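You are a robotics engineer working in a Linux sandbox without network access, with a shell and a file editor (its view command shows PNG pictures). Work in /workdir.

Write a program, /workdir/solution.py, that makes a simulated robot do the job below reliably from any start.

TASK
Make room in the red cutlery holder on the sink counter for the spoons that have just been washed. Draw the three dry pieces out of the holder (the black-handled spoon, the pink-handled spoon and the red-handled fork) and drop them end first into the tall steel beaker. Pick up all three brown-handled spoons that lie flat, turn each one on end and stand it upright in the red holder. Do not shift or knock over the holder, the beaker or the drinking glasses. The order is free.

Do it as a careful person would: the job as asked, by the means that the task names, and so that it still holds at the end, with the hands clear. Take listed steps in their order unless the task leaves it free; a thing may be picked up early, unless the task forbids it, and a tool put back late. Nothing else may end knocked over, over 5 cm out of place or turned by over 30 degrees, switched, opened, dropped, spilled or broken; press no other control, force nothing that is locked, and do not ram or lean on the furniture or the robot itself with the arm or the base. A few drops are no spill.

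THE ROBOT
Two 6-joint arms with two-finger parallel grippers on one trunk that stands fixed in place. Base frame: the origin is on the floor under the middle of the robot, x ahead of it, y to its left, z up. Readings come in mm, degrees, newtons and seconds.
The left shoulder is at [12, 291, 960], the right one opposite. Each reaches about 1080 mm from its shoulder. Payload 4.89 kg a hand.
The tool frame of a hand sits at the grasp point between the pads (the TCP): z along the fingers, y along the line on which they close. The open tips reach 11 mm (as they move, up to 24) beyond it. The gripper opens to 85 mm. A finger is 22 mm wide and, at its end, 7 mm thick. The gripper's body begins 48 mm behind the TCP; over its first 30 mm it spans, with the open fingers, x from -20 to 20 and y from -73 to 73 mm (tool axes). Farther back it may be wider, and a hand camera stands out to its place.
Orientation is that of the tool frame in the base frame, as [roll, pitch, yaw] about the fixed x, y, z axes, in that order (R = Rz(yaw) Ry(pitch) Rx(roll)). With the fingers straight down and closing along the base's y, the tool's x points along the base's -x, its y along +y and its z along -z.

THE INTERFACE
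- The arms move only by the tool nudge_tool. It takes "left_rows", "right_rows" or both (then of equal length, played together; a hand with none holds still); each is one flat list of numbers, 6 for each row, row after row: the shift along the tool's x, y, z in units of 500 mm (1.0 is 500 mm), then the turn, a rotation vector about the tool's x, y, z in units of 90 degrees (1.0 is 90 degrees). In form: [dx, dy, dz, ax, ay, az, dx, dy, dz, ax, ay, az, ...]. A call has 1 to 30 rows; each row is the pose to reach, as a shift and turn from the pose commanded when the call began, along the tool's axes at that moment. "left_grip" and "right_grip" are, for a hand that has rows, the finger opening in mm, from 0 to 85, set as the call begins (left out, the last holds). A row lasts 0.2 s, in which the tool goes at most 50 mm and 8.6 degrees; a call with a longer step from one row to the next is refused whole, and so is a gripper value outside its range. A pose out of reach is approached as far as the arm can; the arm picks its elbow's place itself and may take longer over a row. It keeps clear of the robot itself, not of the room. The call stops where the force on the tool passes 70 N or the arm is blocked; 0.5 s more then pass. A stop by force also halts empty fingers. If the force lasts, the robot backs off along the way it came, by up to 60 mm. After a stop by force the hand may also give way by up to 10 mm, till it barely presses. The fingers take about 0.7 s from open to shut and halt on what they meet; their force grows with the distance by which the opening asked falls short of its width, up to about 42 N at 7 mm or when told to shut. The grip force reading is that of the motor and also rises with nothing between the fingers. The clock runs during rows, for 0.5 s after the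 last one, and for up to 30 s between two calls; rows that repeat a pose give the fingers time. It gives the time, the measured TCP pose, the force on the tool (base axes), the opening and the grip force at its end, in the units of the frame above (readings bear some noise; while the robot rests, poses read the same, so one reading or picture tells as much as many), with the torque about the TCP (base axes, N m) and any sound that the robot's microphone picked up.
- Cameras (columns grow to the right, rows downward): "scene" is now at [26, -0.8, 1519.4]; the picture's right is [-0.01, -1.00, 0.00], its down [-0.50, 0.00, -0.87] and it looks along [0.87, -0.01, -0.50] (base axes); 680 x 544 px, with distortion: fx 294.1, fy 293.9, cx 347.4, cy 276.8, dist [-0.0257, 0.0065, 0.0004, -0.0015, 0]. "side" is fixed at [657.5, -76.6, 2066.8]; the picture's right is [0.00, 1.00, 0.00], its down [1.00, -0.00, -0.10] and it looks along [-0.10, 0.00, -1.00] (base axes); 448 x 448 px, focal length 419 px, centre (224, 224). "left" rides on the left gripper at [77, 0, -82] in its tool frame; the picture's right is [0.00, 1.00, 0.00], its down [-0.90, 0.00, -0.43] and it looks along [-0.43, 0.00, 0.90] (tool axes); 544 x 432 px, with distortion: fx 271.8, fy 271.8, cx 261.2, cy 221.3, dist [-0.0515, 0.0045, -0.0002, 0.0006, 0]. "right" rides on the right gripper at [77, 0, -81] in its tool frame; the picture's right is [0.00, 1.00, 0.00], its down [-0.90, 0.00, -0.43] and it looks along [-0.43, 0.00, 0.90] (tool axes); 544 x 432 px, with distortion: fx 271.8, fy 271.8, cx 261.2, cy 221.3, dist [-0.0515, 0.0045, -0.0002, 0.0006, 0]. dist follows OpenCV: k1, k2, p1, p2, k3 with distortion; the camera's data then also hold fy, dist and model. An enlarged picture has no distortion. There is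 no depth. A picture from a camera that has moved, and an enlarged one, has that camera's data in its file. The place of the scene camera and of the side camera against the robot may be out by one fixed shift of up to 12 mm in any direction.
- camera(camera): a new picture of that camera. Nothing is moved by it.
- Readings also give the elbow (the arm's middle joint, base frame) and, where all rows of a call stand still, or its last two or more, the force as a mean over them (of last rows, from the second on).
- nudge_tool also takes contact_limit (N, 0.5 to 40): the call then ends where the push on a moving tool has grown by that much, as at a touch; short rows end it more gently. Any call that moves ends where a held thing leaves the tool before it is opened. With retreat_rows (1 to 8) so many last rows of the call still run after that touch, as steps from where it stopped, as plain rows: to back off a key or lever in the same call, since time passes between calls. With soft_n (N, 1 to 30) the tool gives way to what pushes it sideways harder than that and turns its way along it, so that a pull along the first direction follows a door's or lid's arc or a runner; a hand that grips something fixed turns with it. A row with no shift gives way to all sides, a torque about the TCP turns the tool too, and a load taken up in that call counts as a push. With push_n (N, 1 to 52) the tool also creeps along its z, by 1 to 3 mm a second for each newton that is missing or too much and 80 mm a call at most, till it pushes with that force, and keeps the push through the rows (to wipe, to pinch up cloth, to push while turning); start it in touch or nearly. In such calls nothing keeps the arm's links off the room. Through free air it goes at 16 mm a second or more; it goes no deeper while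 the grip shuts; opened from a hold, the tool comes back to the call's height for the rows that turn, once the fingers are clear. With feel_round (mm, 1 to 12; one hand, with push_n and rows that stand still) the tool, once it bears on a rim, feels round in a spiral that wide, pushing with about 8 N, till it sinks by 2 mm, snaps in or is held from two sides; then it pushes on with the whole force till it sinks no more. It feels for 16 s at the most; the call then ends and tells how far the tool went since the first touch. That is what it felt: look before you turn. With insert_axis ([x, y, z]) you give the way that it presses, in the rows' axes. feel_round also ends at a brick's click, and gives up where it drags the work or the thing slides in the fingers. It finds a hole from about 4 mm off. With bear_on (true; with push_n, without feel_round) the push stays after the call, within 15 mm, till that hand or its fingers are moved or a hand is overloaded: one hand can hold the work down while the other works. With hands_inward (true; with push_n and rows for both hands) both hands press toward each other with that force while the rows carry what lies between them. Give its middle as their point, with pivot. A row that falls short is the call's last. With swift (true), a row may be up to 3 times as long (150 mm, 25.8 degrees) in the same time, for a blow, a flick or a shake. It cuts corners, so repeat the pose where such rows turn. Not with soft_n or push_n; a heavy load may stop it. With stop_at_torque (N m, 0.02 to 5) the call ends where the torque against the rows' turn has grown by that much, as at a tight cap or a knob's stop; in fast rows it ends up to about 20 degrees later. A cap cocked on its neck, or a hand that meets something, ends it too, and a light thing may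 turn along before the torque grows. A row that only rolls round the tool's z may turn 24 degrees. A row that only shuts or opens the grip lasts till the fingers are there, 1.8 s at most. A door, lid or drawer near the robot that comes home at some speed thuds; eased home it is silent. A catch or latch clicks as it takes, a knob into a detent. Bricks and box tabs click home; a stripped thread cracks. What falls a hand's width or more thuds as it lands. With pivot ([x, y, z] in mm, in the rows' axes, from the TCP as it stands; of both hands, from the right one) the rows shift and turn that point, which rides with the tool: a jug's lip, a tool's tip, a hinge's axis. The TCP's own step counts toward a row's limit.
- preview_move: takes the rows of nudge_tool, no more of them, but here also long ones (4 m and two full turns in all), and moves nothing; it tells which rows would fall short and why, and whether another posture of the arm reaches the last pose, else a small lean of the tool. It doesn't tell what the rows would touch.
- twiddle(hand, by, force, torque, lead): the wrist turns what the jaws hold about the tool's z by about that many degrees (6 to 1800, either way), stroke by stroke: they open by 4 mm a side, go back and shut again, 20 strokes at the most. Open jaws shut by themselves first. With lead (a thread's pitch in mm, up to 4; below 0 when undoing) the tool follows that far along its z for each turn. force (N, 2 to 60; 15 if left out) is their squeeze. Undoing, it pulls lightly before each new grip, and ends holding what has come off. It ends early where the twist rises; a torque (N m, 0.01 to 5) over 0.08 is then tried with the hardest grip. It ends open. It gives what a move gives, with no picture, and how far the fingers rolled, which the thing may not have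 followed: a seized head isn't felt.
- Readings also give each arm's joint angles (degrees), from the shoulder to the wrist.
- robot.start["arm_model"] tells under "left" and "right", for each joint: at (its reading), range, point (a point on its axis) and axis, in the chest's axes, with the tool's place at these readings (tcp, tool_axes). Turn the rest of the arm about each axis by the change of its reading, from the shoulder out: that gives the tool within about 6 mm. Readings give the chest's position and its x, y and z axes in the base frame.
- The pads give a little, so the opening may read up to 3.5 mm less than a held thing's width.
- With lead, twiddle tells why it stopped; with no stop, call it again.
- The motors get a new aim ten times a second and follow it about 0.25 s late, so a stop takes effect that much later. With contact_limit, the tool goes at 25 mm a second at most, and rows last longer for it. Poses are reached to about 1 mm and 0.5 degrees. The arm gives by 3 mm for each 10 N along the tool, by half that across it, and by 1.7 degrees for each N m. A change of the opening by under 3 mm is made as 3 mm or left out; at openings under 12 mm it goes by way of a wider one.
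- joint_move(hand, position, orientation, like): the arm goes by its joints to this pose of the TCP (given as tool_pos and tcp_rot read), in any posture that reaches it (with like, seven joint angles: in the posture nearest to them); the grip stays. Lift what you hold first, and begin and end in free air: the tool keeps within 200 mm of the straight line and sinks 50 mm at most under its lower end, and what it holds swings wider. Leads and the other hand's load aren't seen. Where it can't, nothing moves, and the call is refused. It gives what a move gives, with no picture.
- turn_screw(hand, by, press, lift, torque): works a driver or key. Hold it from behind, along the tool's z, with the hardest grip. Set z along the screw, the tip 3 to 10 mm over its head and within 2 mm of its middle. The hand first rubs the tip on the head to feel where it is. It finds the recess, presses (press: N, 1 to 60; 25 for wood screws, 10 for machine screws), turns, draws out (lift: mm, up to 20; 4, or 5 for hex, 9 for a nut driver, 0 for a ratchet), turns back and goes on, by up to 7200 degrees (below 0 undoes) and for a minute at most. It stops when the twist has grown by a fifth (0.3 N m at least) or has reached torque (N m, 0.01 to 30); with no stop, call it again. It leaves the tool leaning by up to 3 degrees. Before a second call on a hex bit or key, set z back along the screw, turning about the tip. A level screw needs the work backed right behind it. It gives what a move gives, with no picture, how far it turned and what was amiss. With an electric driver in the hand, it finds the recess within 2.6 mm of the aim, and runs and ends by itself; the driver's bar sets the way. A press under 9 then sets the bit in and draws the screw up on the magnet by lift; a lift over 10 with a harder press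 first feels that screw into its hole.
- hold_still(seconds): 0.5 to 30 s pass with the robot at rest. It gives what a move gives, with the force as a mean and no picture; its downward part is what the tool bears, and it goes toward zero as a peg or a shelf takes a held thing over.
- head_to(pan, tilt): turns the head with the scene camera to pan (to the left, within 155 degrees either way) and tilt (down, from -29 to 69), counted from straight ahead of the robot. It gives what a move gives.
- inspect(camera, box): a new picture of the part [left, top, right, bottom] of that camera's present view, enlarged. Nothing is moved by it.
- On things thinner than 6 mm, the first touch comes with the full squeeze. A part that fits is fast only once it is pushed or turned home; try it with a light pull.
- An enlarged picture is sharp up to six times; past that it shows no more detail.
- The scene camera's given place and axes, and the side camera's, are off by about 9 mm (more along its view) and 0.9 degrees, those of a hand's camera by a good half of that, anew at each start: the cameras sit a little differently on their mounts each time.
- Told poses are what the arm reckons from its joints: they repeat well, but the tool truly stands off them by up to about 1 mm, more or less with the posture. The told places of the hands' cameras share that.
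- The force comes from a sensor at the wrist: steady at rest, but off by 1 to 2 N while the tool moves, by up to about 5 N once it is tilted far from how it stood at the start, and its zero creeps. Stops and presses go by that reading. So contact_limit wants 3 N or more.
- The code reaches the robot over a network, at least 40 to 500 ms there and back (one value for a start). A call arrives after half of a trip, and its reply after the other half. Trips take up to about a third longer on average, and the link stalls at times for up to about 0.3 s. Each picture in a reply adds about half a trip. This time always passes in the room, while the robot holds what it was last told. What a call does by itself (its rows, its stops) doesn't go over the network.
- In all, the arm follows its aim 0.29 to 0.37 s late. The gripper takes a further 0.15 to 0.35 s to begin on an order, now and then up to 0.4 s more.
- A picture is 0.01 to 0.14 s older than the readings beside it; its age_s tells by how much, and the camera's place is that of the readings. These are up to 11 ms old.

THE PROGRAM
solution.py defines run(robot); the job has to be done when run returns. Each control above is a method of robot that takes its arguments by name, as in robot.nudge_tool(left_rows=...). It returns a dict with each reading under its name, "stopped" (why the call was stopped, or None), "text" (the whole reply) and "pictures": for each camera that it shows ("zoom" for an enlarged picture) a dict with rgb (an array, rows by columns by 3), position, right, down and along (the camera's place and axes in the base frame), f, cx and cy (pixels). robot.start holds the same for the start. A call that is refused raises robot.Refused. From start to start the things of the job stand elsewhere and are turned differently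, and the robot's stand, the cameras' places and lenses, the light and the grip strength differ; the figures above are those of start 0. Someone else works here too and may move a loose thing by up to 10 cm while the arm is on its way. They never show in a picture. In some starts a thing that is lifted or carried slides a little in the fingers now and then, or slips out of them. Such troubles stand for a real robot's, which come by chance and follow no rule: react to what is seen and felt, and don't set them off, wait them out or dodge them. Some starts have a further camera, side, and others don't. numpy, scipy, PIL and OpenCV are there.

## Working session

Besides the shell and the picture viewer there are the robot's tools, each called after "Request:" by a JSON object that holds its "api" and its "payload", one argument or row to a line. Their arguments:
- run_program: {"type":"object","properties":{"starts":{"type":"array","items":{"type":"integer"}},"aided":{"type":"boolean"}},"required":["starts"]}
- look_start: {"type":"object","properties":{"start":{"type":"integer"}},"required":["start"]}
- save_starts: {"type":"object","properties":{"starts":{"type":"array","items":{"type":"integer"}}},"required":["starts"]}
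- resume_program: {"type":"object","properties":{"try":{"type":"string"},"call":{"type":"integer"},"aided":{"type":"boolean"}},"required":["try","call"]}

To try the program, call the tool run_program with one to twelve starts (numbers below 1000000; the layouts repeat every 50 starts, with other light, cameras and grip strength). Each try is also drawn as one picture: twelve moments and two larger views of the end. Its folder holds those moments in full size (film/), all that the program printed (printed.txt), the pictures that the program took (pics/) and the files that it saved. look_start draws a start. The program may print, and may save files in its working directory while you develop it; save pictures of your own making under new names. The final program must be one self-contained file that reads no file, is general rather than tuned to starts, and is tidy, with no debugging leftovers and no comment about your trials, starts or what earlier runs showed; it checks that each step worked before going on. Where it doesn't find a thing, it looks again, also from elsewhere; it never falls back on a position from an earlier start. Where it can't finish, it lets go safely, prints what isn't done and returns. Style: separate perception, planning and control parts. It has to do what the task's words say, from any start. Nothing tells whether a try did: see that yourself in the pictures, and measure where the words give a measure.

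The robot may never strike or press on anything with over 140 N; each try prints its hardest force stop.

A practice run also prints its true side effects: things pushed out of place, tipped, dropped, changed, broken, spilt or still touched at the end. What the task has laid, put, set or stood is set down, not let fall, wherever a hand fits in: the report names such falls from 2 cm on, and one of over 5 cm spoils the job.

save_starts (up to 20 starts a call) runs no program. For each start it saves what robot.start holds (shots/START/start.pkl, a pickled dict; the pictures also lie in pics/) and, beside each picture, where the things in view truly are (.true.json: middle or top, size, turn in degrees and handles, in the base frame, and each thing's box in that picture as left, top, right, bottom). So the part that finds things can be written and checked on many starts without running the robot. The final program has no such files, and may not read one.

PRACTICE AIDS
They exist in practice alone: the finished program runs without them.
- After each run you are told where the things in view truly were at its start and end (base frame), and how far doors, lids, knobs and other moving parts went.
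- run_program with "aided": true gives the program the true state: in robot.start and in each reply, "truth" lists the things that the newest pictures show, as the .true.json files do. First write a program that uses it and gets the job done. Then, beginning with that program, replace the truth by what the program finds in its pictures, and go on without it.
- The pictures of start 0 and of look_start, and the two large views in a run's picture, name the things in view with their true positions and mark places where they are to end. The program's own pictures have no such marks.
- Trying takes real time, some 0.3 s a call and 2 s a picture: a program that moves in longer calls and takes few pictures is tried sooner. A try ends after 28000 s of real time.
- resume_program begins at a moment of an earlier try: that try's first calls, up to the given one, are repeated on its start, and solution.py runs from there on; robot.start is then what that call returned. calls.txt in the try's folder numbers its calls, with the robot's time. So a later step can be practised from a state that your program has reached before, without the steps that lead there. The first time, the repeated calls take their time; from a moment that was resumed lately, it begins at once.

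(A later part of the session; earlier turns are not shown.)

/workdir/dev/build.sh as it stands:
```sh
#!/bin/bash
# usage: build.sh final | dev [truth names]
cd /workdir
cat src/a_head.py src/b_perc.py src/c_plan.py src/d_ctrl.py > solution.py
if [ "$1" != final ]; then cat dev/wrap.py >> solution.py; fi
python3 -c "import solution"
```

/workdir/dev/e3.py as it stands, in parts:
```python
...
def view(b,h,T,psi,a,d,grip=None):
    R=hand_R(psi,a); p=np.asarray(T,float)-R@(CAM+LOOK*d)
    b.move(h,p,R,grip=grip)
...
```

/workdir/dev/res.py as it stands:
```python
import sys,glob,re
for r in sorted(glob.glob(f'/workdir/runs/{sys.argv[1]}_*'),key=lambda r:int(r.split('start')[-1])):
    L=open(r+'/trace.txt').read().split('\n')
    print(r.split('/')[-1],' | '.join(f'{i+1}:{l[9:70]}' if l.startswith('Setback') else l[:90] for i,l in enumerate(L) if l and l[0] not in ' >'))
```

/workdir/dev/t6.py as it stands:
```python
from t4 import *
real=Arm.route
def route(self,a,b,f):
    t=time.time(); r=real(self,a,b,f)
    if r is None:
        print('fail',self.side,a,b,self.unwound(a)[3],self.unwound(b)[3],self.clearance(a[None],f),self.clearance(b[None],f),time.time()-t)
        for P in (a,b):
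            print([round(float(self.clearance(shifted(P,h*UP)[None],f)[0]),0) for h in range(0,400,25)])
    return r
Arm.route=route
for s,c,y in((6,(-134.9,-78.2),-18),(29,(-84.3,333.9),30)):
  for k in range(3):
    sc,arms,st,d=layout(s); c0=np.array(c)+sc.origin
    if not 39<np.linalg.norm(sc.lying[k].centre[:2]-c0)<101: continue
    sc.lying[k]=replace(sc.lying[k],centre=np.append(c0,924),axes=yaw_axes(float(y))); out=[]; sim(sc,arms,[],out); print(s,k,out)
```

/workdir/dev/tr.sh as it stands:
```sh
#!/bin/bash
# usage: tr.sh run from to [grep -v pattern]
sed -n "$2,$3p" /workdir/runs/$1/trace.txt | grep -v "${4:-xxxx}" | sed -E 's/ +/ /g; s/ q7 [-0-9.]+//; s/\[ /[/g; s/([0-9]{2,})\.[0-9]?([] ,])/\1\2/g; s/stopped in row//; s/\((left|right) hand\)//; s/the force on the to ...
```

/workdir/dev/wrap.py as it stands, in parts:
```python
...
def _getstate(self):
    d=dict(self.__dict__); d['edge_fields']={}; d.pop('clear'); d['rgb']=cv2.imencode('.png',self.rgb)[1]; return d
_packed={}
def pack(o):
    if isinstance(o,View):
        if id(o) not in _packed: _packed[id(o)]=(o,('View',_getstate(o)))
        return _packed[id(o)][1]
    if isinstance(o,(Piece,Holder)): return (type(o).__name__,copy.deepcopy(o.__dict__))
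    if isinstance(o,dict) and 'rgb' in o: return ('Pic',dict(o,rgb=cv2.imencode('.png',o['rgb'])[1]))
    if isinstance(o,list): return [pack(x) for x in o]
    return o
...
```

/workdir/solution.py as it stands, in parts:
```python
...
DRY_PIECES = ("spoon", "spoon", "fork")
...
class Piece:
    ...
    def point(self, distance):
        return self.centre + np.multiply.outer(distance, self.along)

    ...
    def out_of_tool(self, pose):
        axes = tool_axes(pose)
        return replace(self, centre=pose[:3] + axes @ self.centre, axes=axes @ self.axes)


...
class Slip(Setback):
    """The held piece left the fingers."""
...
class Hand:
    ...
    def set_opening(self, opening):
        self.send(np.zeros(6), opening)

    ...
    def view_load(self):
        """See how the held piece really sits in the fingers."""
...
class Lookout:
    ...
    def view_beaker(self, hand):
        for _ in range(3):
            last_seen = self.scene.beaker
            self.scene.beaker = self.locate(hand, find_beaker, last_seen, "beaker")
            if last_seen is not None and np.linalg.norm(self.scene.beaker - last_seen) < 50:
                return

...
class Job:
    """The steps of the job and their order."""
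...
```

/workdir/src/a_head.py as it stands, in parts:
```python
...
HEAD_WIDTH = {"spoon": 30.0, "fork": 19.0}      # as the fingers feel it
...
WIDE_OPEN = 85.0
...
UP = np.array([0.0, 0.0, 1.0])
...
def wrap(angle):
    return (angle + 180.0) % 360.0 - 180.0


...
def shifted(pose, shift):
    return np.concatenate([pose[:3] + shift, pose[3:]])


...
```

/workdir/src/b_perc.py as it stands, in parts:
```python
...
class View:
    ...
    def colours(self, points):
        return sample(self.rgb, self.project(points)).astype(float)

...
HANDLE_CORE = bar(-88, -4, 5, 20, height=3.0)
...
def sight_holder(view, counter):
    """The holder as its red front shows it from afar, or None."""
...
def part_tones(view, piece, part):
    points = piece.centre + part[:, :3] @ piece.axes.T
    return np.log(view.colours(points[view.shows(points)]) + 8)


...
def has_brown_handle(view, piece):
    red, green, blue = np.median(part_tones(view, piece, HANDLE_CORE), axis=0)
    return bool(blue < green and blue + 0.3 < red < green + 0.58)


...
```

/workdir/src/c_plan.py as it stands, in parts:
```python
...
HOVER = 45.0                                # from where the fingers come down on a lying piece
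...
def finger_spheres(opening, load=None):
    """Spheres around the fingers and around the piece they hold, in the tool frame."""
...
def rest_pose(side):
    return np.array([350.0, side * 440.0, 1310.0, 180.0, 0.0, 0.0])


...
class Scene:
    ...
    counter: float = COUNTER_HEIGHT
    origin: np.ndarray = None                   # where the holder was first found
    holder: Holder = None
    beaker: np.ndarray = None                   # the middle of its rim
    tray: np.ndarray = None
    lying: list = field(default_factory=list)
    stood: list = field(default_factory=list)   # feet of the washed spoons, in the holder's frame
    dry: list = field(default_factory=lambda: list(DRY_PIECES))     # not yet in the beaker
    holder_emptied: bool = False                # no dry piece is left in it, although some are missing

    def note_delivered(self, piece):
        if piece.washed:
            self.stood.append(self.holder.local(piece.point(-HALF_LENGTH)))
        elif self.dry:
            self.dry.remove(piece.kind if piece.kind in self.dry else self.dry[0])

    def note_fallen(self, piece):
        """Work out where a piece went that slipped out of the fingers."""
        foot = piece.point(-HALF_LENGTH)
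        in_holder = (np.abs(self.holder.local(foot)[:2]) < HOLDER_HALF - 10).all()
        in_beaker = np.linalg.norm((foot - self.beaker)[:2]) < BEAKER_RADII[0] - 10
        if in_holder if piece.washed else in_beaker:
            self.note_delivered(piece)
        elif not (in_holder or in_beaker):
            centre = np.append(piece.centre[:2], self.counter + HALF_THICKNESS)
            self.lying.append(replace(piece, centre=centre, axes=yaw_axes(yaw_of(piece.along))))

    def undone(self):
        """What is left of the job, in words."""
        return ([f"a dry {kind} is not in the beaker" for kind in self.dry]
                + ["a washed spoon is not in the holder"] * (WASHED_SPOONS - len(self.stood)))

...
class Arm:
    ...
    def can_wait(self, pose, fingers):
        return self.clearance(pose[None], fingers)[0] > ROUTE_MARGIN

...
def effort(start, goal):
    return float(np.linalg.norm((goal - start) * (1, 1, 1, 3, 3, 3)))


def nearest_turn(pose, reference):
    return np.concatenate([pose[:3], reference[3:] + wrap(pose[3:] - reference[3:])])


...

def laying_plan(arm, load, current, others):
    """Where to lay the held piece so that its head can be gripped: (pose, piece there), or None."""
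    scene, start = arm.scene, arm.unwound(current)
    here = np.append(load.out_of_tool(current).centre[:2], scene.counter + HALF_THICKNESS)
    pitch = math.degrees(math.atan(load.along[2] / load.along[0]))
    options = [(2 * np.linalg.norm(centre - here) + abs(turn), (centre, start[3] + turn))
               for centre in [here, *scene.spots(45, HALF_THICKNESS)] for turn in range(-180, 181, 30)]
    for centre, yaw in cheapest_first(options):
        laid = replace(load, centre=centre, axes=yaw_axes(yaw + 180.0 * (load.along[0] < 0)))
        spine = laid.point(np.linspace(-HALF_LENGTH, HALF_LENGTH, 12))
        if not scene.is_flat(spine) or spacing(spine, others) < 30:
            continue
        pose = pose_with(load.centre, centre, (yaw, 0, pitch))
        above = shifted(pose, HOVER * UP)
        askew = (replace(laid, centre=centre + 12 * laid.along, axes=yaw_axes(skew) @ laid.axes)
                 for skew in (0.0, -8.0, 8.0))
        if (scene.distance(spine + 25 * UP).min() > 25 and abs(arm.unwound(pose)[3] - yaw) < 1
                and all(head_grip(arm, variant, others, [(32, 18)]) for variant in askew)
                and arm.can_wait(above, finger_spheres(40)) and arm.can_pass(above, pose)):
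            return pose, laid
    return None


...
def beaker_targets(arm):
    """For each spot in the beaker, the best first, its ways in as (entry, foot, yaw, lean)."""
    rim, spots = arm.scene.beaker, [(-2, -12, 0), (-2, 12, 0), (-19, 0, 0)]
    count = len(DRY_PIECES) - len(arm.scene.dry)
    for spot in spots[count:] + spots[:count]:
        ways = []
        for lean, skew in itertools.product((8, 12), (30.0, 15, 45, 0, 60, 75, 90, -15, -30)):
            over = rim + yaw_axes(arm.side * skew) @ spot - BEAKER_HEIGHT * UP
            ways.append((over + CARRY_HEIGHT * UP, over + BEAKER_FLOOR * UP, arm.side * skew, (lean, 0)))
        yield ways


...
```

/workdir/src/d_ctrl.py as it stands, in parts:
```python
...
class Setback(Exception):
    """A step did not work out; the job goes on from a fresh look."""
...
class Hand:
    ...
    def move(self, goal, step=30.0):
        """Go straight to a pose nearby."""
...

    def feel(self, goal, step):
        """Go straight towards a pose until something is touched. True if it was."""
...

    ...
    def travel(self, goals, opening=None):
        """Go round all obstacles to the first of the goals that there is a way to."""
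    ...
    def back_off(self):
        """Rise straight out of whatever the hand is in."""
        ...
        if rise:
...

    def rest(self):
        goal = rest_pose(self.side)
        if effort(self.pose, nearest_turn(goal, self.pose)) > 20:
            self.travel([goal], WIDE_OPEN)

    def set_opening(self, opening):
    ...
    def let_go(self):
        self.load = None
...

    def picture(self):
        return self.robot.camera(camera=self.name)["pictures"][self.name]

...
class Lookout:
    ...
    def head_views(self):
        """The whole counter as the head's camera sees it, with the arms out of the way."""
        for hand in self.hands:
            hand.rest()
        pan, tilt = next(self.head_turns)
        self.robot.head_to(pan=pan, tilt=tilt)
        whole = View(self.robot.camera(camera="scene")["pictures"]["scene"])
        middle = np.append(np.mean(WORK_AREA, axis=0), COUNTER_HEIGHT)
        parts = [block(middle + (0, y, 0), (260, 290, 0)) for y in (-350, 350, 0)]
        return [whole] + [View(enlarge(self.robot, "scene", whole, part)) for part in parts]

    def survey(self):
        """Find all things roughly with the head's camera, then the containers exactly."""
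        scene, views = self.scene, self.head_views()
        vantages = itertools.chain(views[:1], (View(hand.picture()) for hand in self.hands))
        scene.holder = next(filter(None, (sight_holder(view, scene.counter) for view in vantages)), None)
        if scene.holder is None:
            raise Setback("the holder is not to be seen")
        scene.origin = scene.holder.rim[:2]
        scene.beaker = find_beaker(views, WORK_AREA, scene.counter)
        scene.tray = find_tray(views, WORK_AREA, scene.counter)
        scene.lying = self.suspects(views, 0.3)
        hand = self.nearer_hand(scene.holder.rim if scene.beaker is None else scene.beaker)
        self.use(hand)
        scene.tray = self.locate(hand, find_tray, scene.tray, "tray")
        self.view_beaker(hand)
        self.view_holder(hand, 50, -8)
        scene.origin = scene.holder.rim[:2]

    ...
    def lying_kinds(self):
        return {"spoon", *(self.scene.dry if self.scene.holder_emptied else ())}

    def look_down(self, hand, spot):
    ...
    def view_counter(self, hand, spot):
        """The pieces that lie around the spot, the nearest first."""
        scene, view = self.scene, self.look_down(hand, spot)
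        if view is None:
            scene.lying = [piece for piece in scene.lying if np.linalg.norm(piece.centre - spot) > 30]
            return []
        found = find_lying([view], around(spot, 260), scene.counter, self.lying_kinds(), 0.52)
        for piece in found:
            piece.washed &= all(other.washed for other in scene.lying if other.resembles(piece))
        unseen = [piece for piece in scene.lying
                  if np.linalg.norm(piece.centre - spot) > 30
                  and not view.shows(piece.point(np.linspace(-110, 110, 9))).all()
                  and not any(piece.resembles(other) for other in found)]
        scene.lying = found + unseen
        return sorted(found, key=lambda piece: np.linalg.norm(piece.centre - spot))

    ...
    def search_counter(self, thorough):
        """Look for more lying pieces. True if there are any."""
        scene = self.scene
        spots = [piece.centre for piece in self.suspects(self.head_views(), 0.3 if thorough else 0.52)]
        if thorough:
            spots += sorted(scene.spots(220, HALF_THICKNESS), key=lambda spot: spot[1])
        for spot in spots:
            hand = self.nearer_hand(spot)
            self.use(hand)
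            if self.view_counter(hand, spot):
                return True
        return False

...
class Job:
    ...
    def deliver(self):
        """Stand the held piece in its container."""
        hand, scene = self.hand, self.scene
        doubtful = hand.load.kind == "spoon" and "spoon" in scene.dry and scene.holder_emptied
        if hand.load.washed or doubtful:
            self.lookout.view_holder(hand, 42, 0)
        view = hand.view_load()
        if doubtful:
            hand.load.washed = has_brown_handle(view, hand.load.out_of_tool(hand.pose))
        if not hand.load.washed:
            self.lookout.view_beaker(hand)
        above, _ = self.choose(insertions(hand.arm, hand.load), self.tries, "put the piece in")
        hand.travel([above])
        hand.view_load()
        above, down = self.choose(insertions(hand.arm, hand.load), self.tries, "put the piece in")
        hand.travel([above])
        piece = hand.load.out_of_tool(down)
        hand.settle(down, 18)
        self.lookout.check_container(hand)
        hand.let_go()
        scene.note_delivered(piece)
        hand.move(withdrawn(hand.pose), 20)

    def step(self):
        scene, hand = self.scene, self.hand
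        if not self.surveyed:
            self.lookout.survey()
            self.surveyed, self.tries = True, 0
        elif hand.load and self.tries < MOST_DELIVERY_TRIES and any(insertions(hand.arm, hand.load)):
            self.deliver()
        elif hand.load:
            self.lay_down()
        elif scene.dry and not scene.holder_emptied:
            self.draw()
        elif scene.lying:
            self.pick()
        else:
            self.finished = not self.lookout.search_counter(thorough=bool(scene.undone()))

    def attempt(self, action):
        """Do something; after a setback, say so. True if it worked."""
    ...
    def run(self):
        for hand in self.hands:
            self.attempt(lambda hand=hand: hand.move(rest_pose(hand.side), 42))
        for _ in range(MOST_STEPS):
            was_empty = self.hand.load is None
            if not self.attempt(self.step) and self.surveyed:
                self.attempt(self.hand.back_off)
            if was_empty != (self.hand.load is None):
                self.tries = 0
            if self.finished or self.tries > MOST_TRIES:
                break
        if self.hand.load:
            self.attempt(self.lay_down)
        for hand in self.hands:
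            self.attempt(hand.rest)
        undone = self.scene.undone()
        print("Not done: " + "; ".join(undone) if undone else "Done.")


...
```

View /workdir/dev/m.png

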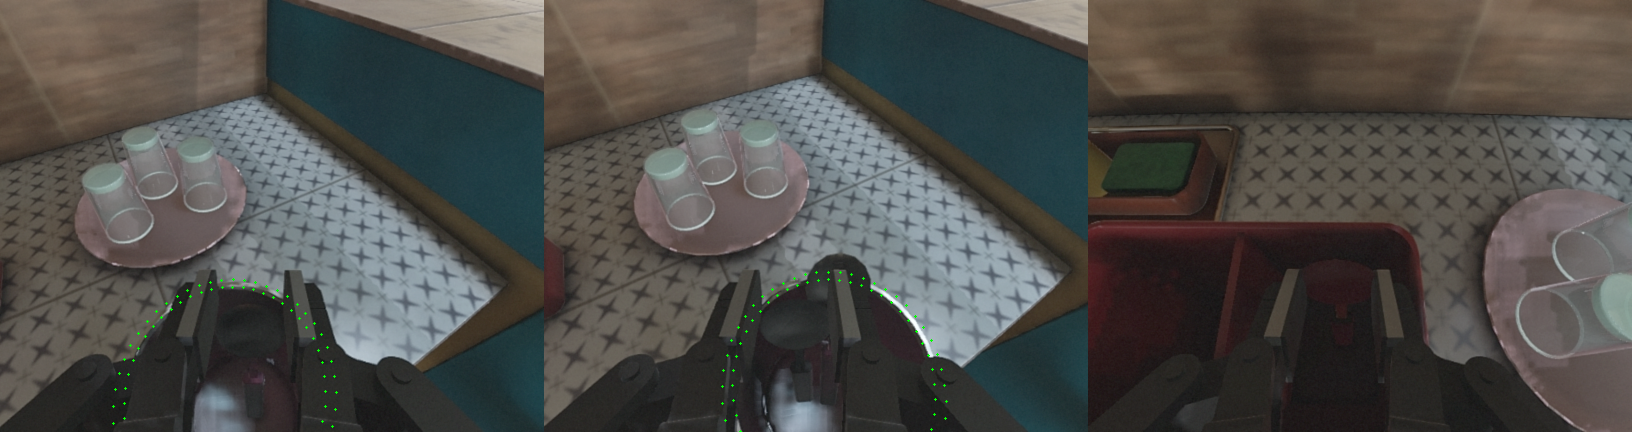

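```bash
cd /workdir && python3 - <<'E'
def sub(p,*pairs):
    s=open(p).read()
    for a,b in pairs:
        assert s.count(a)==1,(p,a)
        s=s.replace(a,b)
    open(p,'w').write(s)
sub('src/b_perc.py',("return bool(blue < green and blue + 0.3 < red < green + 0.58)","return bool(blue + 0.09 < green < red < green + 0.58)"),
("""    red, green, blue = np.median(part_tones(view, piece, HANDLE_CORE), axis=0)
""","""    colours = view.colours(piece.centre + HANDLE_CORE[:, :3] @ piece.axes.T)
    red, green, blue = np.log(np.median(colours, axis=0) + 8)
"""))
sub('src/c_plan.py',
("""    holder_emptied: bool = False                # no dry piece is left in it, although some are missing
""","""    holder_emptied: bool = False                # no dry piece is left in it, although some are missing
    dropped: list = field(default_factory=list)     # pieces that slipped out in the open
"""),
("""        if in_holder if piece.washed else in_beaker:
            self.note_delivered(piece)
""","""        if foot[2] > self.beaker[2] - 30 or not (in_holder or in_beaker):
            self.dropped.append(piece)
        if in_holder if piece.washed else in_beaker:
            self.note_delivered(piece)
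"""),
("""    def undone(self):
""","""    def dry_strays(self):
        \"\"\"The kinds of the dry pieces that may have come to lie on the counter.\"\"\"
        missing = self.dry if self.holder_emptied else []
        return {*missing, *(piece.kind for piece in self.dropped if not piece.washed)}

    def undone(self):
"""),
('''def laying_plan(arm, load, current, others):
    """Where to lay the held piece so that its head can be gripped: (pose, piece there), or None."""
''','''def laying_places(arm, load, current, others):
    """(pose, piece there) for the places where the held piece would be easy to take by its head."""
'''),
("""            return pose, laid
    return None
""","""            yield pose, laid


def laying_plan(arm, load, current, others):
    \"\"\"The nearest of those places that there is a way to, or None.\"\"\"
    fingers = finger_spheres(HEAD_WIDTH[load.kind], load)
    for pose, laid in itertools.islice(laying_places(arm, load, current, others), 6):
        if arm.route(current, shifted(pose, HOVER * UP), fingers):
            return pose, laid
    return None
"""))
sub('src/d_ctrl.py',
("""        if effort(self.pose, nearest_turn(goal, self.pose)) > 20:
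            self.travel([goal], WIDE_OPEN)
""","""        if effort(self.pose, nearest_turn(goal, self.pose)) < 20:
            return
        if self.arm.scene.holder is None:
            self.move(goal, 42)
        else:
            self.travel([goal], WIDE_OPEN)
"""),
("""    def picture(self):
""","""    def put_aside(self):
        \"\"\"Lower the held piece where it is until it rests on something, and leave it there.\"\"\"
        self.feel(shifted(self.pose, (self.counter - self.pose[2]) * UP), 5.0)
        self.let_go()
        self.back_off()

    def picture(self):
"""),
("""        scene.holder = next(filter(None, (sight_holder(view, scene.counter) for view in vantages)), None)
        if scene.holder is None:
            raise Setback("the holder is not to be seen")
        scene.origin = scene.holder.rim[:2]
""","""        holder = next(filter(None, (sight_holder(view, scene.counter) for view in vantages)), None)
        if holder is None:
            raise Setback("the holder is not to be seen")
        scene.holder, scene.origin = holder, holder.rim[:2]
"""),
("""        return {"spoon", *(self.scene.dry if self.scene.holder_emptied else ())}
""","""        return {"spoon"} | self.scene.dry_strays()
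"""),
("""hand.load.kind == "spoon" and "spoon" in scene.dry and scene.holder_emptied""","""hand.load.kind == "spoon" and "spoon" in scene.dry_strays()"""),
("thorough=bool(scene.undone()))","thorough=bool(scene.undone() or scene.dropped))"),
("""        for hand in self.hands:
            self.attempt(lambda hand=hand: hand.move(rest_pose(hand.side), 42))
""",""),
("""        if self.hand.load:
            self.attempt(self.lay_down)
""","""        for way_to_let_go in (self.lay_down, self.hand.put_aside):
            if self.hand.load:
                self.attempt(way_to_let_go)
"""),
("self.lying_kinds(), 0.52)","self.lying_kinds(), 0.5)"),("0.3 if thorough else 0.52","0.3 if thorough else 0.5"))
E
dev/build.sh dev; cd dev; python3 t6.py; (python3 t4.py 0 > /tmp/a0 & python3 t4.py 1 > /tmp/a1; wait); grep -c . /tmp/a0 /tmp/a1; grep "NO\|LEFT\|Error" /tmp/a0 /tmp/a1; head -3 /tmp/a0
```

```text
fail 1 [689.9 -53.3 988.2 162.    0.    0. ] [693.8 -52.9 988.2 282.    0.   -0. ] 162.0 282.0 [9.5] [19.2] 0.4636814594268799
[9.0, 9.0, 9.0, 9.0, 9.0, 9.0, 11.0, -inf, -inf, -inf, -inf, -inf, -inf, -inf, -inf, -inf]
[19.0, 19.0, 19.0, 27.0, 43.0, 54.0, 65.0, -inf, -inf, -inf, -inf, -inf, -inf, -inf, -inf, -inf]
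fail 1 [689.9 -53.3 988.2 162.    0.    0. ] [693.8 -52.9 988.2 282.    0.   -0. ] 162.0 282.0 [9.5] [19.2] 0.46532630920410156
[9.0, 9.0, 9.0, 9.0, 9.0, 9.0, 11.0, -inf, -inf, -inf, -inf, -inf, -inf, -inf, -inf, -inf]
[19.0, 19.0, 19.0, 27.0, 43.0, 54.0, 65.0, -inf, -inf, -inf, -inf, -inf, -inf, -inf, -inf, -inf]
fail 1 [689.9 -53.3 988.2 162.    0.    0. ] [693.8 -52.9 988.2 282.    0.   -0. ] 162.0 282.0 [9.5] [19.2] 0.4085574150085449
[9.0, 9.0, 9.0, 9.0, 9.0, 9.0, 11.0, -inf, -inf, -inf, -inf, -inf, -inf, -inf, -inf, -inf]
[19.0, 19.0, 19.0, 27.0, 43.0, 54.0, 65.0, -inf, -inf, -inf, -inf, -inf, -inf, -inf, -inf, -inf]
6 2 ['l32(-19,48)', 'lT60d208', 'l32(-19,-48)', 'lT120d28', 'l32(-11,32)']
fail -1 [514.  -20.  988.2 180.    0.    0. ] [649.5 185.6 988.2 360.    0.   -0. ] 180.0 360.0 [19.4] [22.7] 3.1409029960632324
[19.0, 19.0, 19.0, 27.0, 43.0, 54.0, 62.0, 69.0, 82.0, 100.0, 120.0, 141.0, 164.0, 187.0, 210.0, -inf]
[23.0, 23.0, 23.0, -inf, -inf, -inf, -inf, -inf, -inf, -inf, -inf, -inf, -inf, -inf, -inf, -inf]
fail -1 [514.  -20.  988.2   0.    0.    0. ] [649.5 185.6 988.2 180.    0.    0. ] 360.0 180.0 [19.4] [22.7] 3.715446710586548
[19.0, 19.0, 19.0, 27.0, 43.0, 54.0, 62.0, 69.0, 82.0, 100.0, 120.0, 141.0, 164.0, 187.0, 210.0, -inf]
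[23.0, 23.0, 23.0, -inf, -inf, -inf, -inf, -inf, -inf, -inf, -inf, -inf, -inf, -inf, -inf, -inf]
29 0 ['rT-180d163', 'l32(-19,48)', 'lT-90d0', 'l32(-19,-48)', 'lT120d63', 'l32(-11,32)']
/tmp/a0:15
/tmp/a1:15
0 v270/25o0>-30 >-30 >-30 r32(-19,-48) rT150d56 r32(-19,48) l24(-30,34) 12
2 v270/25o0>-30 >-30 >-30 r32(-19,-48) l32(-19,48) lT90d0 l32(-11,32) 15
4 v240/25o0>-30 >-30 >-30 r32(-19,-48) r32(-19,48) lT-120d0 l32(-11,32) 19
```

```bash
cd /workdir && python3 - <<'E'
p='src/d_ctrl.py'; s=open(p).read()
s=s.replace("""                self.attempt(self.hand.back_off)
""","""                for hand in self.hands:
                    self.attempt(hand.back_off)
""")
open(p,'w').write(s)
E
dev/build.sh dev
```

```text
(no output)
```

Request:
{"api": "run_program", "payload": {
  "starts": [1,2,3,4,6,9,11,13,15,16,18,19],
  "aided": true
}}

```text
start 1: the simulator could not run this start; take another

start 2: the program ran to its end; ended at 669 s after 207 calls; force stops 0; side effects: none; picture: runs/014_start2/film.png
truly, at the start (base frame, mm): spoon middle [791.0, 1.0, 1011.0], turned -1.0 degrees; steel beaker middle [553.0, -383.0, 995.0], turned -109.0 degrees; fork middle [823.0, 3.0, 1016.0], turned 0.0 degrees; spoon middle [804.0, 38.0, 1013.0], turned 16.0 degrees; spoon middle [752.0, 368.0, 927.0], turned -123.0 degrees; spoon middle [562.0, 70.0, 924.0], turned -166.0 degrees; spoon middle [611.0, -37.0, 924.0], turned -8.0 degrees
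truly, at the end (base frame, mm): spoon middle [573.0, -380.0, 1014.0], turned -35.0 degrees; steel beaker middle [553.0, -383.0, 995.0], turned -109.0 degrees; fork middle [560.0, -385.0, 1014.0], turned -29.0 degrees; spoon middle [569.0, -399.0, 1014.0], turned -23.0 degrees; spoon middle [815.0, 66.0, 1015.0], turned -3.0 degrees; spoon middle [816.0, -28.0, 1015.0], turned 0.0 degrees; spoon middle [805.0, 53.0, 1014.0], turned -1.0 degrees
Setback: a spoon slipped out of the fingers
Setback: a finger met something on its way to a piece in the holder
Done.

start 3: the program ran to its end; ended at 586 s after 172 calls; force stops 0; side effects: none; picture: runs/014_start3/film.png
truly, at the start (base frame, mm): spoon middle [741.0, 1.0, 1011.0], turned -1.0 degrees; steel beaker middle [535.0, -314.0, 995.0], turned -5.0 degrees; fork middle [773.0, 3.0, 1016.0], turned 0.0 degrees; spoon middle [754.0, 38.0, 1013.0], turned 16.0 degrees; spoon middle [699.0, 290.0, 927.0], turned -136.0 degrees; cutlery holder top [740.0, 20.0, 924.0], turned -90.0 degrees; spoon middle [503.0, 25.0, 924.0], turned -179.0 degrees; spoon middle [546.0, -134.0, 924.0], turned -3.0 degrees
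truly, at the end (base frame, mm): spoon middle [547.0, -326.0, 1012.0], turned -48.0 degrees; steel beaker middle [535.0, -314.0, 995.0], turned -5.0 degrees; fork middle [537.0, -314.0, 1014.0], turned -31.0 degrees; spoon middle [559.0, -313.0, 1016.0], turned -36.0 degrees; spoon middle [756.0, 53.0, 1015.0], turned 1.0 degrees; cutlery holder top [740.0, 20.0, 924.0], turned -90.0 degrees; spoon middle [761.0, -26.0, 1014.0], turned 6.0 degrees; spoon middle [766.0, 68.0, 1015.0], turned 0.0 degrees
Done.

start 4: the program ran to its end; ended at 672 s after 203 calls; force stops 0; side effects: none; picture: runs/014_start4/film.png
truly, at the start (base frame, mm): spoon middle [841.0, 1.0, 1011.0], turned -1.0 degrees; steel beaker middle [580.0, -365.0, 995.0], turned 2.0 degrees; fork middle [873.0, 3.0, 1016.0], turned 0.0 degrees; spoon middle [854.0, 39.0, 1013.0], turned 16.0 degrees; spoon middle [790.0, 327.0, 927.0], turned -12.0 degrees; spoon middle [698.0, -13.0, 924.0], turned 127.0 degrees; spoon middle [565.0, -164.0, 924.0], turned 108.0 degrees
truly, at the end (base frame, mm): spoon middle [597.0, -375.0, 1013.0], turned -30.0 degrees; steel beaker middle [580.0, -365.0, 995.0], turned 2.0 degrees; fork middle [583.0, -366.0, 1013.0], turned -30.0 degrees; spoon middle [590.0, -372.0, 1013.0], turned -30.0 degrees; spoon middle [856.0, 52.0, 1014.0], turned 3.0 degrees; spoon middle [864.0, 67.0, 1015.0], turned 0.0 degrees; spoon middle [865.0, -27.0, 1015.0], turned 1.0 degrees
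truly, parts that move: kitchen tap handle turns from 0 (shut) to 90 (open) degrees: -0 at the start, -0 to -0 on the way, -0 at the end
Setback: something was in the way 79 mm above the goal
Done.

start 6: the program ran to its end; ended at 593 s after 191 calls; force stops 0; side effects: none; picture: runs/014_start6/film.png
truly, at the start (base frame, mm): spoon middle [841.0, 1.0, 1011.0], turned -1.0 degrees; steel beaker middle [595.0, -283.0, 995.0], turned -122.0 degrees; fork middle [873.0, 3.0, 1016.0], turned 0.0 degrees; spoon middle [854.0, 38.0, 1013.0], turned 16.0 degrees; spoon middle [772.0, 411.0, 927.0], turned 118.0 degrees; cutlery holder top [840.0, 20.0, 924.0], turned -90.0 degrees; spoon middle [620.0, 34.0, 924.0], turned 1.0 degrees; spoon middle [621.0, -77.0, 924.0], turned -147.0 degrees
truly, at the end (base frame, mm): spoon middle [609.0, -301.0, 1014.0], turned -28.0 degrees; steel beaker middle [595.0, -283.0, 995.0], turned -122.0 degrees; fork middle [599.0, -290.0, 1015.0], turned -39.0 degrees; spoon middle [612.0, -280.0, 1013.0], turned -42.0 degrees; spoon middle [866.0, 68.0, 1015.0], turned -1.0 degrees; cutlery holder top [840.0, 20.0, 924.0], turned -90.0 degrees; spoon middle [856.0, 51.0, 1015.0], turned 0.0 degrees; spoon middle [866.0, -28.0, 1015.0], turned 0.0 degrees
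truly, parts that move: kitchen tap handle turns from 0 (shut) to 90 (open) degrees: -0 at the start, -0 to -0 on the way, -0 at the end; kitchen tap spout turns from -30 (shut) to 30 (open) degrees: 0 at the start, 0 to 0 on the way, 0 at the end
Done.

start 9: the simulator could not run this start; take another

start 11: the simulator could not run this start; take another

start 13: the program ran to its end; ended at 595 s after 190 calls; force stops 0; side effects: none; picture: runs/014_start13/film.png
truly, at the start (base frame, mm): spoon middle [741.0, 1.0, 1011.0], turned -1.0 degrees; steel beaker middle [513.0, -206.0, 995.0], turned 21.0 degrees; fork middle [773.0, 3.0, 1016.0], turned 0.0 degrees; spoon middle [754.0, 38.0, 1013.0], turned 16.0 degrees; spoon middle [692.0, 255.0, 927.0], turned 102.0 degrees; cutlery holder top [740.0, 20.0, 924.0], turned -90.0 degrees; spoon middle [500.0, 93.0, 924.0], turned -1.0 degrees; spoon middle [531.0, -63.0, 924.0], turned 176.0 degrees
truly, at the end (base frame, mm): spoon middle [533.0, -219.0, 1014.0], turned -10.0 degrees; steel beaker middle [513.0, -206.0, 995.0], turned 21.0 degrees; fork middle [520.0, -212.0, 1014.0], turned -30.0 degrees; spoon middle [533.0, -202.0, 1014.0], turned -24.0 degrees; spoon middle [765.0, 67.0, 1015.0], turned 0.0 degrees; cutlery holder top [740.0, 20.0, 924.0], turned -90.0 degrees; spoon middle [756.0, 53.0, 1014.0], turned 0.0 degrees; spoon middle [761.0, -26.0, 1014.0], turned 3.0 degrees
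Done.

start 15: the program ran to its end; ended at 688 s after 238 calls; force stops 0; side effects: none; picture: runs/014_start15/film.png
truly, at the start (base frame, mm): spoon middle [791.0, 51.0, 1011.0], turned -1.0 degrees; steel beaker middle [530.0, -212.0, 995.0], turned -105.0 degrees; fork middle [823.0, 53.0, 1016.0], turned 0.0 degrees; spoon middle [804.0, 89.0, 1013.0], turned 16.0 degrees; spoon middle [746.0, 491.0, 927.0], turned -22.0 degrees; cutlery holder top [790.0, 70.0, 924.0], turned -90.0 degrees; spoon middle [580.0, 110.0, 924.0], turned 0.0 degrees; spoon middle [598.0, -18.0, 924.0], turned 52.0 degrees
truly, at the end (base frame, mm): spoon middle [550.0, -226.0, 1014.0], turned -16.0 degrees; steel beaker middle [530.0, -212.0, 995.0], turned -105.0 degrees; fork middle [538.0, -216.0, 1014.0], turned -31.0 degrees; spoon middle [551.0, -206.0, 1014.0], turned -24.0 degrees; spoon middle [805.0, 100.0, 1014.0], turned 0.0 degrees; cutlery holder top [790.0, 70.0, 924.0], turned -90.0 degrees; spoon middle [811.0, 118.0, 1014.0], turned -1.0 degrees; spoon middle [815.0, 22.0, 1015.0], turned 0.0 degrees
truly, parts that move: kitchen tap handle turns from 0 (shut) to 90 (open) degrees: -0 at the start, -0 to -0 on the way, -0 at the end; kitchen tap spout turns from -30 (shut) to 30 (open) degrees: 0 at the start, 0 to 0 on the way, 0 at the end
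Setback: the fingers closed to 0 mm instead of 14 mm
Done.

start 16: the program ran to its end; ended at 712 s after 227 calls; force stops 0; side effects: none; picture: runs/014_start16/film.png
truly, at the start (base frame, mm): spoon middle [841.0, -49.0, 1011.0], turned -1.0 degrees; steel beaker middle [586.0, -270.0, 995.0], turned -103.0 degrees; fork middle [873.0, -47.0, 1016.0], turned 0.0 degrees; spoon middle [854.0, -11.0, 1013.0], turned 16.0 degrees; spoon middle [818.0, 342.0, 927.0], turned -130.0 degrees; cutlery holder top [840.0, -30.0, 924.0], turned -90.0 degrees; spoon middle [630.0, 10.0, 924.0], turned 0.0 degrees; spoon middle [668.0, -120.0, 924.0], turned 141.0 degrees
truly, at the end (base frame, mm): spoon middle [597.0, -292.0, 1014.0], turned -39.0 degrees; steel beaker middle [586.0, -270.0, 995.0], turned -103.0 degrees; fork middle [594.0, -272.0, 1014.0], turned -27.0 degrees; spoon middle [609.0, -269.0, 1015.0], turned -32.0 degrees; spoon middle [865.0, 17.0, 1015.0], turned 0.0 degrees; cutlery holder top [840.0, -30.0, 924.0], turned -90.0 degrees; spoon middle [856.0, 2.0, 1015.0], turned 1.0 degrees; spoon middle [866.0, -78.0, 1015.0], turned 0.0 degrees
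truly, parts that move: kitchen tap handle turns from 0 (shut) to 90 (open) degrees: -0 at the start, -0 to -0 on the way, -0 at the end; kitchen tap spout turns from -30 (shut) to 30 (open) degrees: 0 at the start, 0 to 0 on the way, 0 at the end
Setback: a spoon slipped out of the fingers
Done.

start 18: the program did not end by itself; ended at 191 s after 77 calls; force stops 0; side effects: fork is still touched; picture: runs/014_start18/film.png
truly, at the start (base frame, mm): spoon middle [791.0, -49.0, 1011.0], turned -1.0 degrees; steel beaker middle [612.0, -404.0, 995.0], turned -115.0 degrees; fork middle [823.0, -47.0, 1016.0], turned 0.0 degrees; spoon middle [804.0, -11.0, 1013.0], turned 16.0 degrees; spoon middle [639.0, 379.0, 927.0], turned 75.0 degrees; spoon middle [594.0, 32.0, 924.0], turned 179.0 degrees; spoon middle [639.0, -218.0, 924.0], turned -70.0 degrees
truly, at the end (base frame, mm): spoon middle [628.0, -421.0, 1014.0], turned -22.0 degrees; steel beaker middle [612.0, -404.0, 995.0], turned -115.0 degrees; fork middle [786.0, -72.0, 1210.0], turned 167.0 degrees; spoon middle [634.0, -403.0, 1014.0], turned -38.0 degrees; spoon middle [639.0, 379.0, 927.0], turned 75.0 degrees; cutlery holder top [790.0, -30.0, 924.0], turned -90.0 degrees; spoon middle [594.0, 32.0, 924.0], turned 179.0 degrees; spoon middle [639.0, -218.0, 924.0], turned -70.0 degrees; cutlery holder middle [790.0, -30.0, 1002.0], turned -90.0 degrees; drinking glass middle [810.0, -277.0, 970.0], turned -90.0 degrees; lid middle [970.0, 235.0, 1152.0], turned -90.0 degrees; drinking glass middle [875.0, -335.0, 970.0], turned -90.0 degrees

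start 19: the simulator could not run this start; take another
```

```bash
cd /workdir; ls runs | grep 014; ls -la runs/014_start18 runs/014_start1 runs/014_start19 2>&1 | head -40; cat runs/014_start18/printed.txt; tail -3 runs/014_start18/calls.txt; free -m; df -h /workdir /tmp | cat; du -sh runs; dmesg 2>/dev/null | tail -5; cat /sys/fs/cgroup/memory.events /sys/fs/cgroup/memory.max /sys/fs/cgroup/memory.peak 2>/dev/null
```

```text
014_start1
014_start11
014_start13
014_start15
014_start16
014_start18
014_start19
014_start2
014_start3
014_start4
014_start6
014_start9
runs/014_start1:
total 100
drwxr-xr-x  4 agent agent  4096 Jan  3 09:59 .
drwxr-xr-x 46 agent agent  4096 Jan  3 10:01 ..
drwxr-xr-x  2 agent agent  4096 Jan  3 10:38 .link
drwxr-xr-x  2 agent agent  4096 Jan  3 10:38 pics
-rw-r--r--  1 agent agent     0 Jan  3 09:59 printed.txt
-rw-r--r--  1 agent agent 82379 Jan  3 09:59 solution.py

runs/014_start18:
total 1312
drwxr-xr-x  4 agent agent    4096 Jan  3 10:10 .
drwxr-xr-x 46 agent agent    4096 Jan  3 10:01 ..
-rw-r--r--  1 agent agent    1539 Jan  1  1970 calls.txt
drwxr-xr-x  2 agent agent    4096 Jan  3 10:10 film
-rw-r--r--  1 agent agent 1233924 Jan  1  1970 film.png
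drwxr-xr-x  2 agent agent    4096 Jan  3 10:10 pics
-rw-r--r--  1 agent agent       0 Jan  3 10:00 printed.txt
-rw-r--r--  1 agent agent   82379 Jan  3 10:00 solution.py

runs/014_start19:
total 108
drwxr-xr-x  4 agent agent  4096 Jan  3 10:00 .
drwxr-xr-x 46 agent agent  4096 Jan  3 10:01 ..
drwxr-xr-x  2 agent agent 12288 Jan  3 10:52 .link
drwxr-xr-x  2 agent agent  4096 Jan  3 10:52 pics
-rw-r--r--  1 agent agent     0 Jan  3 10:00 printed.txt
-rw-r--r--  1 agent agent 82379 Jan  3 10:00 solution.py
75 187.6 s nudge_tool
76 191.1 s nudge_tool
77 191.2 s inspect
               total        used        free      shared  buff/cache   available
Mem:            3984         367        3451          13         388        3617
Swap:              0           0           0
Filesystem      Size  Used Avail Use% Mounted on
/dev/vda        252G  3.1G   79G   4% /
/dev/vda        252G  3.1G   79G   4% /
1.6G	runs
```

```bash
cd /workdir && python3 - <<'E'
p='dev/wrap.py'; s=open(p).read()
s=s.replace("""        if id(o) not in _packed: _packed[id(o)]=(o,('View',_getstate(o)))
        return _packed[id(o)][1]
""","""        if not hasattr(o,'packed'): o.packed=('View',_getstate(o))
        return o.packed
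""")
open(p,'w').write(s)
E
rm -rf runs/014_start{1,9,11,19,18}; rm -rf runs/00[1-7]_*/pics; python3 dev/res.py 014; n=$(grep -n "slipped" runs/014_start2/trace.txt | cut -d: -f1); dev/tr.sh 014_start2 $((n-8)) $((n+32))
```

```text
014_start2 35:a spoon slipped out of the fingers | 47:a finger met something on its way to a piece in the holder | Done.
014_start3 Done.
014_start4 80:something was in the way 79 mm above the goal | Done.
014_start6 Done.
014_start13 Done.
014_start15 129:the fingers closed to 0 mm instead of 14 mm | Done.
014_start16 128:a spoon slipped out of the fingers | Done.
 #26 t68 r [664 36 1133 -7.8 0. 47] o 85 F [0.2, 1.5, -1.2] 
 find_holder 1.4s [789 19 1085 ] y0.1 
 find_standing 7.1s spoon[801 38 1012 ] y15 e70 s0.91; spoon[788 1.2 1009] y-2 e67 s0.87 
 #28 t79 r [664 36 1133 -7.7 0.1 47] o 39 F [0.4, 1.7, -1.3] 
 #29 t81 r [790 2.3 1151 -4. -0.8 51] o 39 F [-0.2, 2.2, -1.1] 
 #30 t84 r [813 1.4 1110 -4. -0.8 51] o 39 F [0.1, 2.0, -0.5] 
 #31 t86 r [813 1.5 1110 -4. -0.8 52] o 30 F [0.0, 1.8, -0.6] 
 #32 t87 r [800 -3.8 1176 -6.7 -0.6 58] o 0.0 F [0.2, 2.3, -1.0]  5 : the held thing left the tool; the commanded pose is now the measured one 
Setback: a spoon slipped out of the fingers
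> draw
 #33 t90 r [657 -13 1092 6.2 0.2 65] o 85 F [-0.1, 2.1, -0.3] 
 T spoo(815,-2,1016 y9 t83 f924) fork(824,3,1016 y0 t83 f924)
 find_holder 1.6s [790 19 1085 ] y0.1 
 #35 t94 r [664 37 1133 -7.7 -0.1 47] o 85 F [0.3, 1.6, -1.0] 
 find_holder 1.4s [789 19 1085 ] y-0.1 
 find_standing 7.6s spoon[801 38 1012 ] y15 e70 s0.91; spoon[812 -0.8 1017] y2 e85 s0.77 
 #37 t105 r [664 36 1133 -7.8 -0.2 47] o 39 F [0.1, 1.5, -0.9] 
 #38 t107 r [797 39 1152 10 0.9 51] o 39 F [0.0, 2.1, -0.7] 
 #39 t110 r [811 42 1124 10 1.2 52] o 39 F [0.5, 1.8, 0.5]  11 : TOUCH
 #40 t112 r [796 39 1151 10 0.9 51] o 39 F [-0.3, 1.7, -0.4] 
Setback: a finger met something on its way to a piece in the holder
> draw
 #41 t114 r [682 94 1122 -35 0.2 52] o 85 F [0.1, 1.2, -0.5] 
 T spoo(815,-2,1016 y4 t83 f924)
 find_holder 1.3s [790 19 1085 ] y0.2 
 #43 t118 r [655 30 1088 -4.6 0. 67] o 85 F [-0.3, 2.2, -0.5] 
 find_holder 1.4s [790 19 1085 ] y0.0 
 #45 t122 r [667 -2. 1137 9.9 -0.1 45] o 85 F [0.2, 1.7, -0.5] 
 find_holder 1.2s [790 19 1085 ] y0.2 
 find_standing 9.6s spoon[801 38 1011] y15 e70 s0.84 
 #47 t135 r [668 -1.7 1137 9.9 -0.1 45] o 38 F [-0.1, 1.9, -0.9] 
 #48 t137 r [796 40 1151 8.2 -0.1 51] o 38 F [-0.3, 1.9, -0.5] 
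 #49 t140 r [819 44 1110 8.3 0.4 52] o 38 F [-0.5, 1.4, -0.3] 
 #50 t142 r [819 44 1109 8.3 0.4 52] o 30 F [-0.7, 1.5, -0.2] 
 #51 t146 r [767 61 1307 -1.7 -0.2 72] o 30 F [-0.6, 2.5, -0.9] 
> deliver
 T spoo(815,-2,1016 y3 t83 f924) spoo(785,59,1210 y104 t90 f1117)
 find_held 0.5s spoon[784 58 1206] y95 e89 s0.58 was spoon[783 61 1209 ] y51 e90 s0.84
 #53 t151 r [553 -262 1151 -89 0.1 24] o 30 F [-0.4, -0.1, -0.6] 
 T spoo(553,-206,1071 y-90 t45 f1002)
 find_beaker 0.6s [552 -382 1070 ] 
```

```bash
cd /workdir && grep find_standing runs/014_start2/trace.txt | cut -c1-200; n=$(grep -n "something was" runs/014_start4/trace.txt | cut -d: -f1); dev/tr.sh 014_start4 $((n-36)) $((n+50)) "#\|find_"
```

```text
   find_standing 7.1s spoon[ 801.6   38.  1012. ] y15 e70 s0.91; spoon[ 788.7    1.2 1009.9] y-2 e67 s0.87 
   find_standing 7.6s spoon[ 801.3   38.5 1012. ] y15 e70 s0.91; spoon[ 812.6   -0.8 1017.1] y2 e85 s0.77 
   find_standing 9.6s spoon[ 801.4   38.1 1011.9] y15 e70 s0.84 
   find_standing 6.4s spoon[ 814.8   -3.3 1017.3] y20 e86 s0.76 
   find_standing 3.5s fork[ 820.9    3.4 1016.3] y-2 e81 s0.90 
 T spoo(572,-373,1212 y-142 t90 f1120)
 T spoo(582,-380,1016 y-33 t82 f924)
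> draw
 T spoo(584,-367,1007 y-26 t61 f924)
> deliver
 T spoo(836,62,1210 y-123 t90 f1117)
 T spoo(670,-209,1073 y-121 t43 f1006)
 T spoo(584,-354,1213 y-120 t90 f1120)
Setback: something was in the way 79 mm above the goal
> deliver
 T spoo(591,-357,1241 y-37 t85 f1149)
 T spoo(670,-210,1072 y-121 t43 f1005)
 T spoo(563,-355,1218 y175 t91 f1125)
 T spoo(591,-371,1010 y-27 t66 f924) spoo(568,-357,1015 y-33 t78 f924)
> draw
 T spoo(589,-369,1009 y-27 t64 f924) spoo(580,-365,1009 y-26 t64 f924)
> deliver
 T fork(836,-21,1209 y-162 t91 f1117)
 T fork(662,-226,1069 y-121 t56 f990)
 T fork(566,-355,1210 y-156 t90 f1117)
 T spoo(597,-375,1013 y-30 t72 f924) fork(572,-360,1016 y-31 t80 f924) spoo(590,-372,1013 y-30 t71 f924)
> pick
> view_lying right spoonB[581 -159 925 ] y108 e0 s0.61
```

```bash
cd /workdir && python3 - <<'E'
p='src/c_plan.py'; s=open(p).read()
s=s.replace("""    rim, spots = arm.scene.beaker, [(-2, -12, 0), (-2, 12, 0), (-19, 0, 0)]
    count = len(DRY_PIECES) - len(arm.scene.dry)
""","""    rim, count = arm.scene.beaker, len(DRY_PIECES) - len(arm.scene.dry)
    spots = [(14, -13, 0), (4, 13, 0), (-14, 0, 0), (-8, -27, 0), (-8, 27, 0)]
""")
open(p,'w').write(s)
E
cat > dev/x_drop.py <<'E'

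# test: lay the k-th dry piece on the counter and pretend it slipped
_deliver=Job.deliver; _cnt=[0]
def deliver(self):
    _cnt[0]+=1
    k=1+int(abs(self.robot.start['left_tool_pos'][0])*10)%3
    if _cnt[0]==k:
        h=self.hand; h.view_load(); self.lookout.view_beaker(h)
        p=h.load.out_of_tool(h.pose); print('TEST drop',k,p.kind)
        h.move(shifted(h.pose,(935-p.point(-92)[2])*UP)) if h.arm.can_wait(shifted(h.pose,(950-p.point(-92)[2])*UP),h.fingers) else None
        p=h.load.out_of_tool(h.pose); h.let_go(); h.set_opening(50); raise Slip(p)
    _deliver(self)
Job.deliver=deliver
E
dev/build.sh dev; cat dev/x_drop.py >> solution.py
```

```text
(no output)
```

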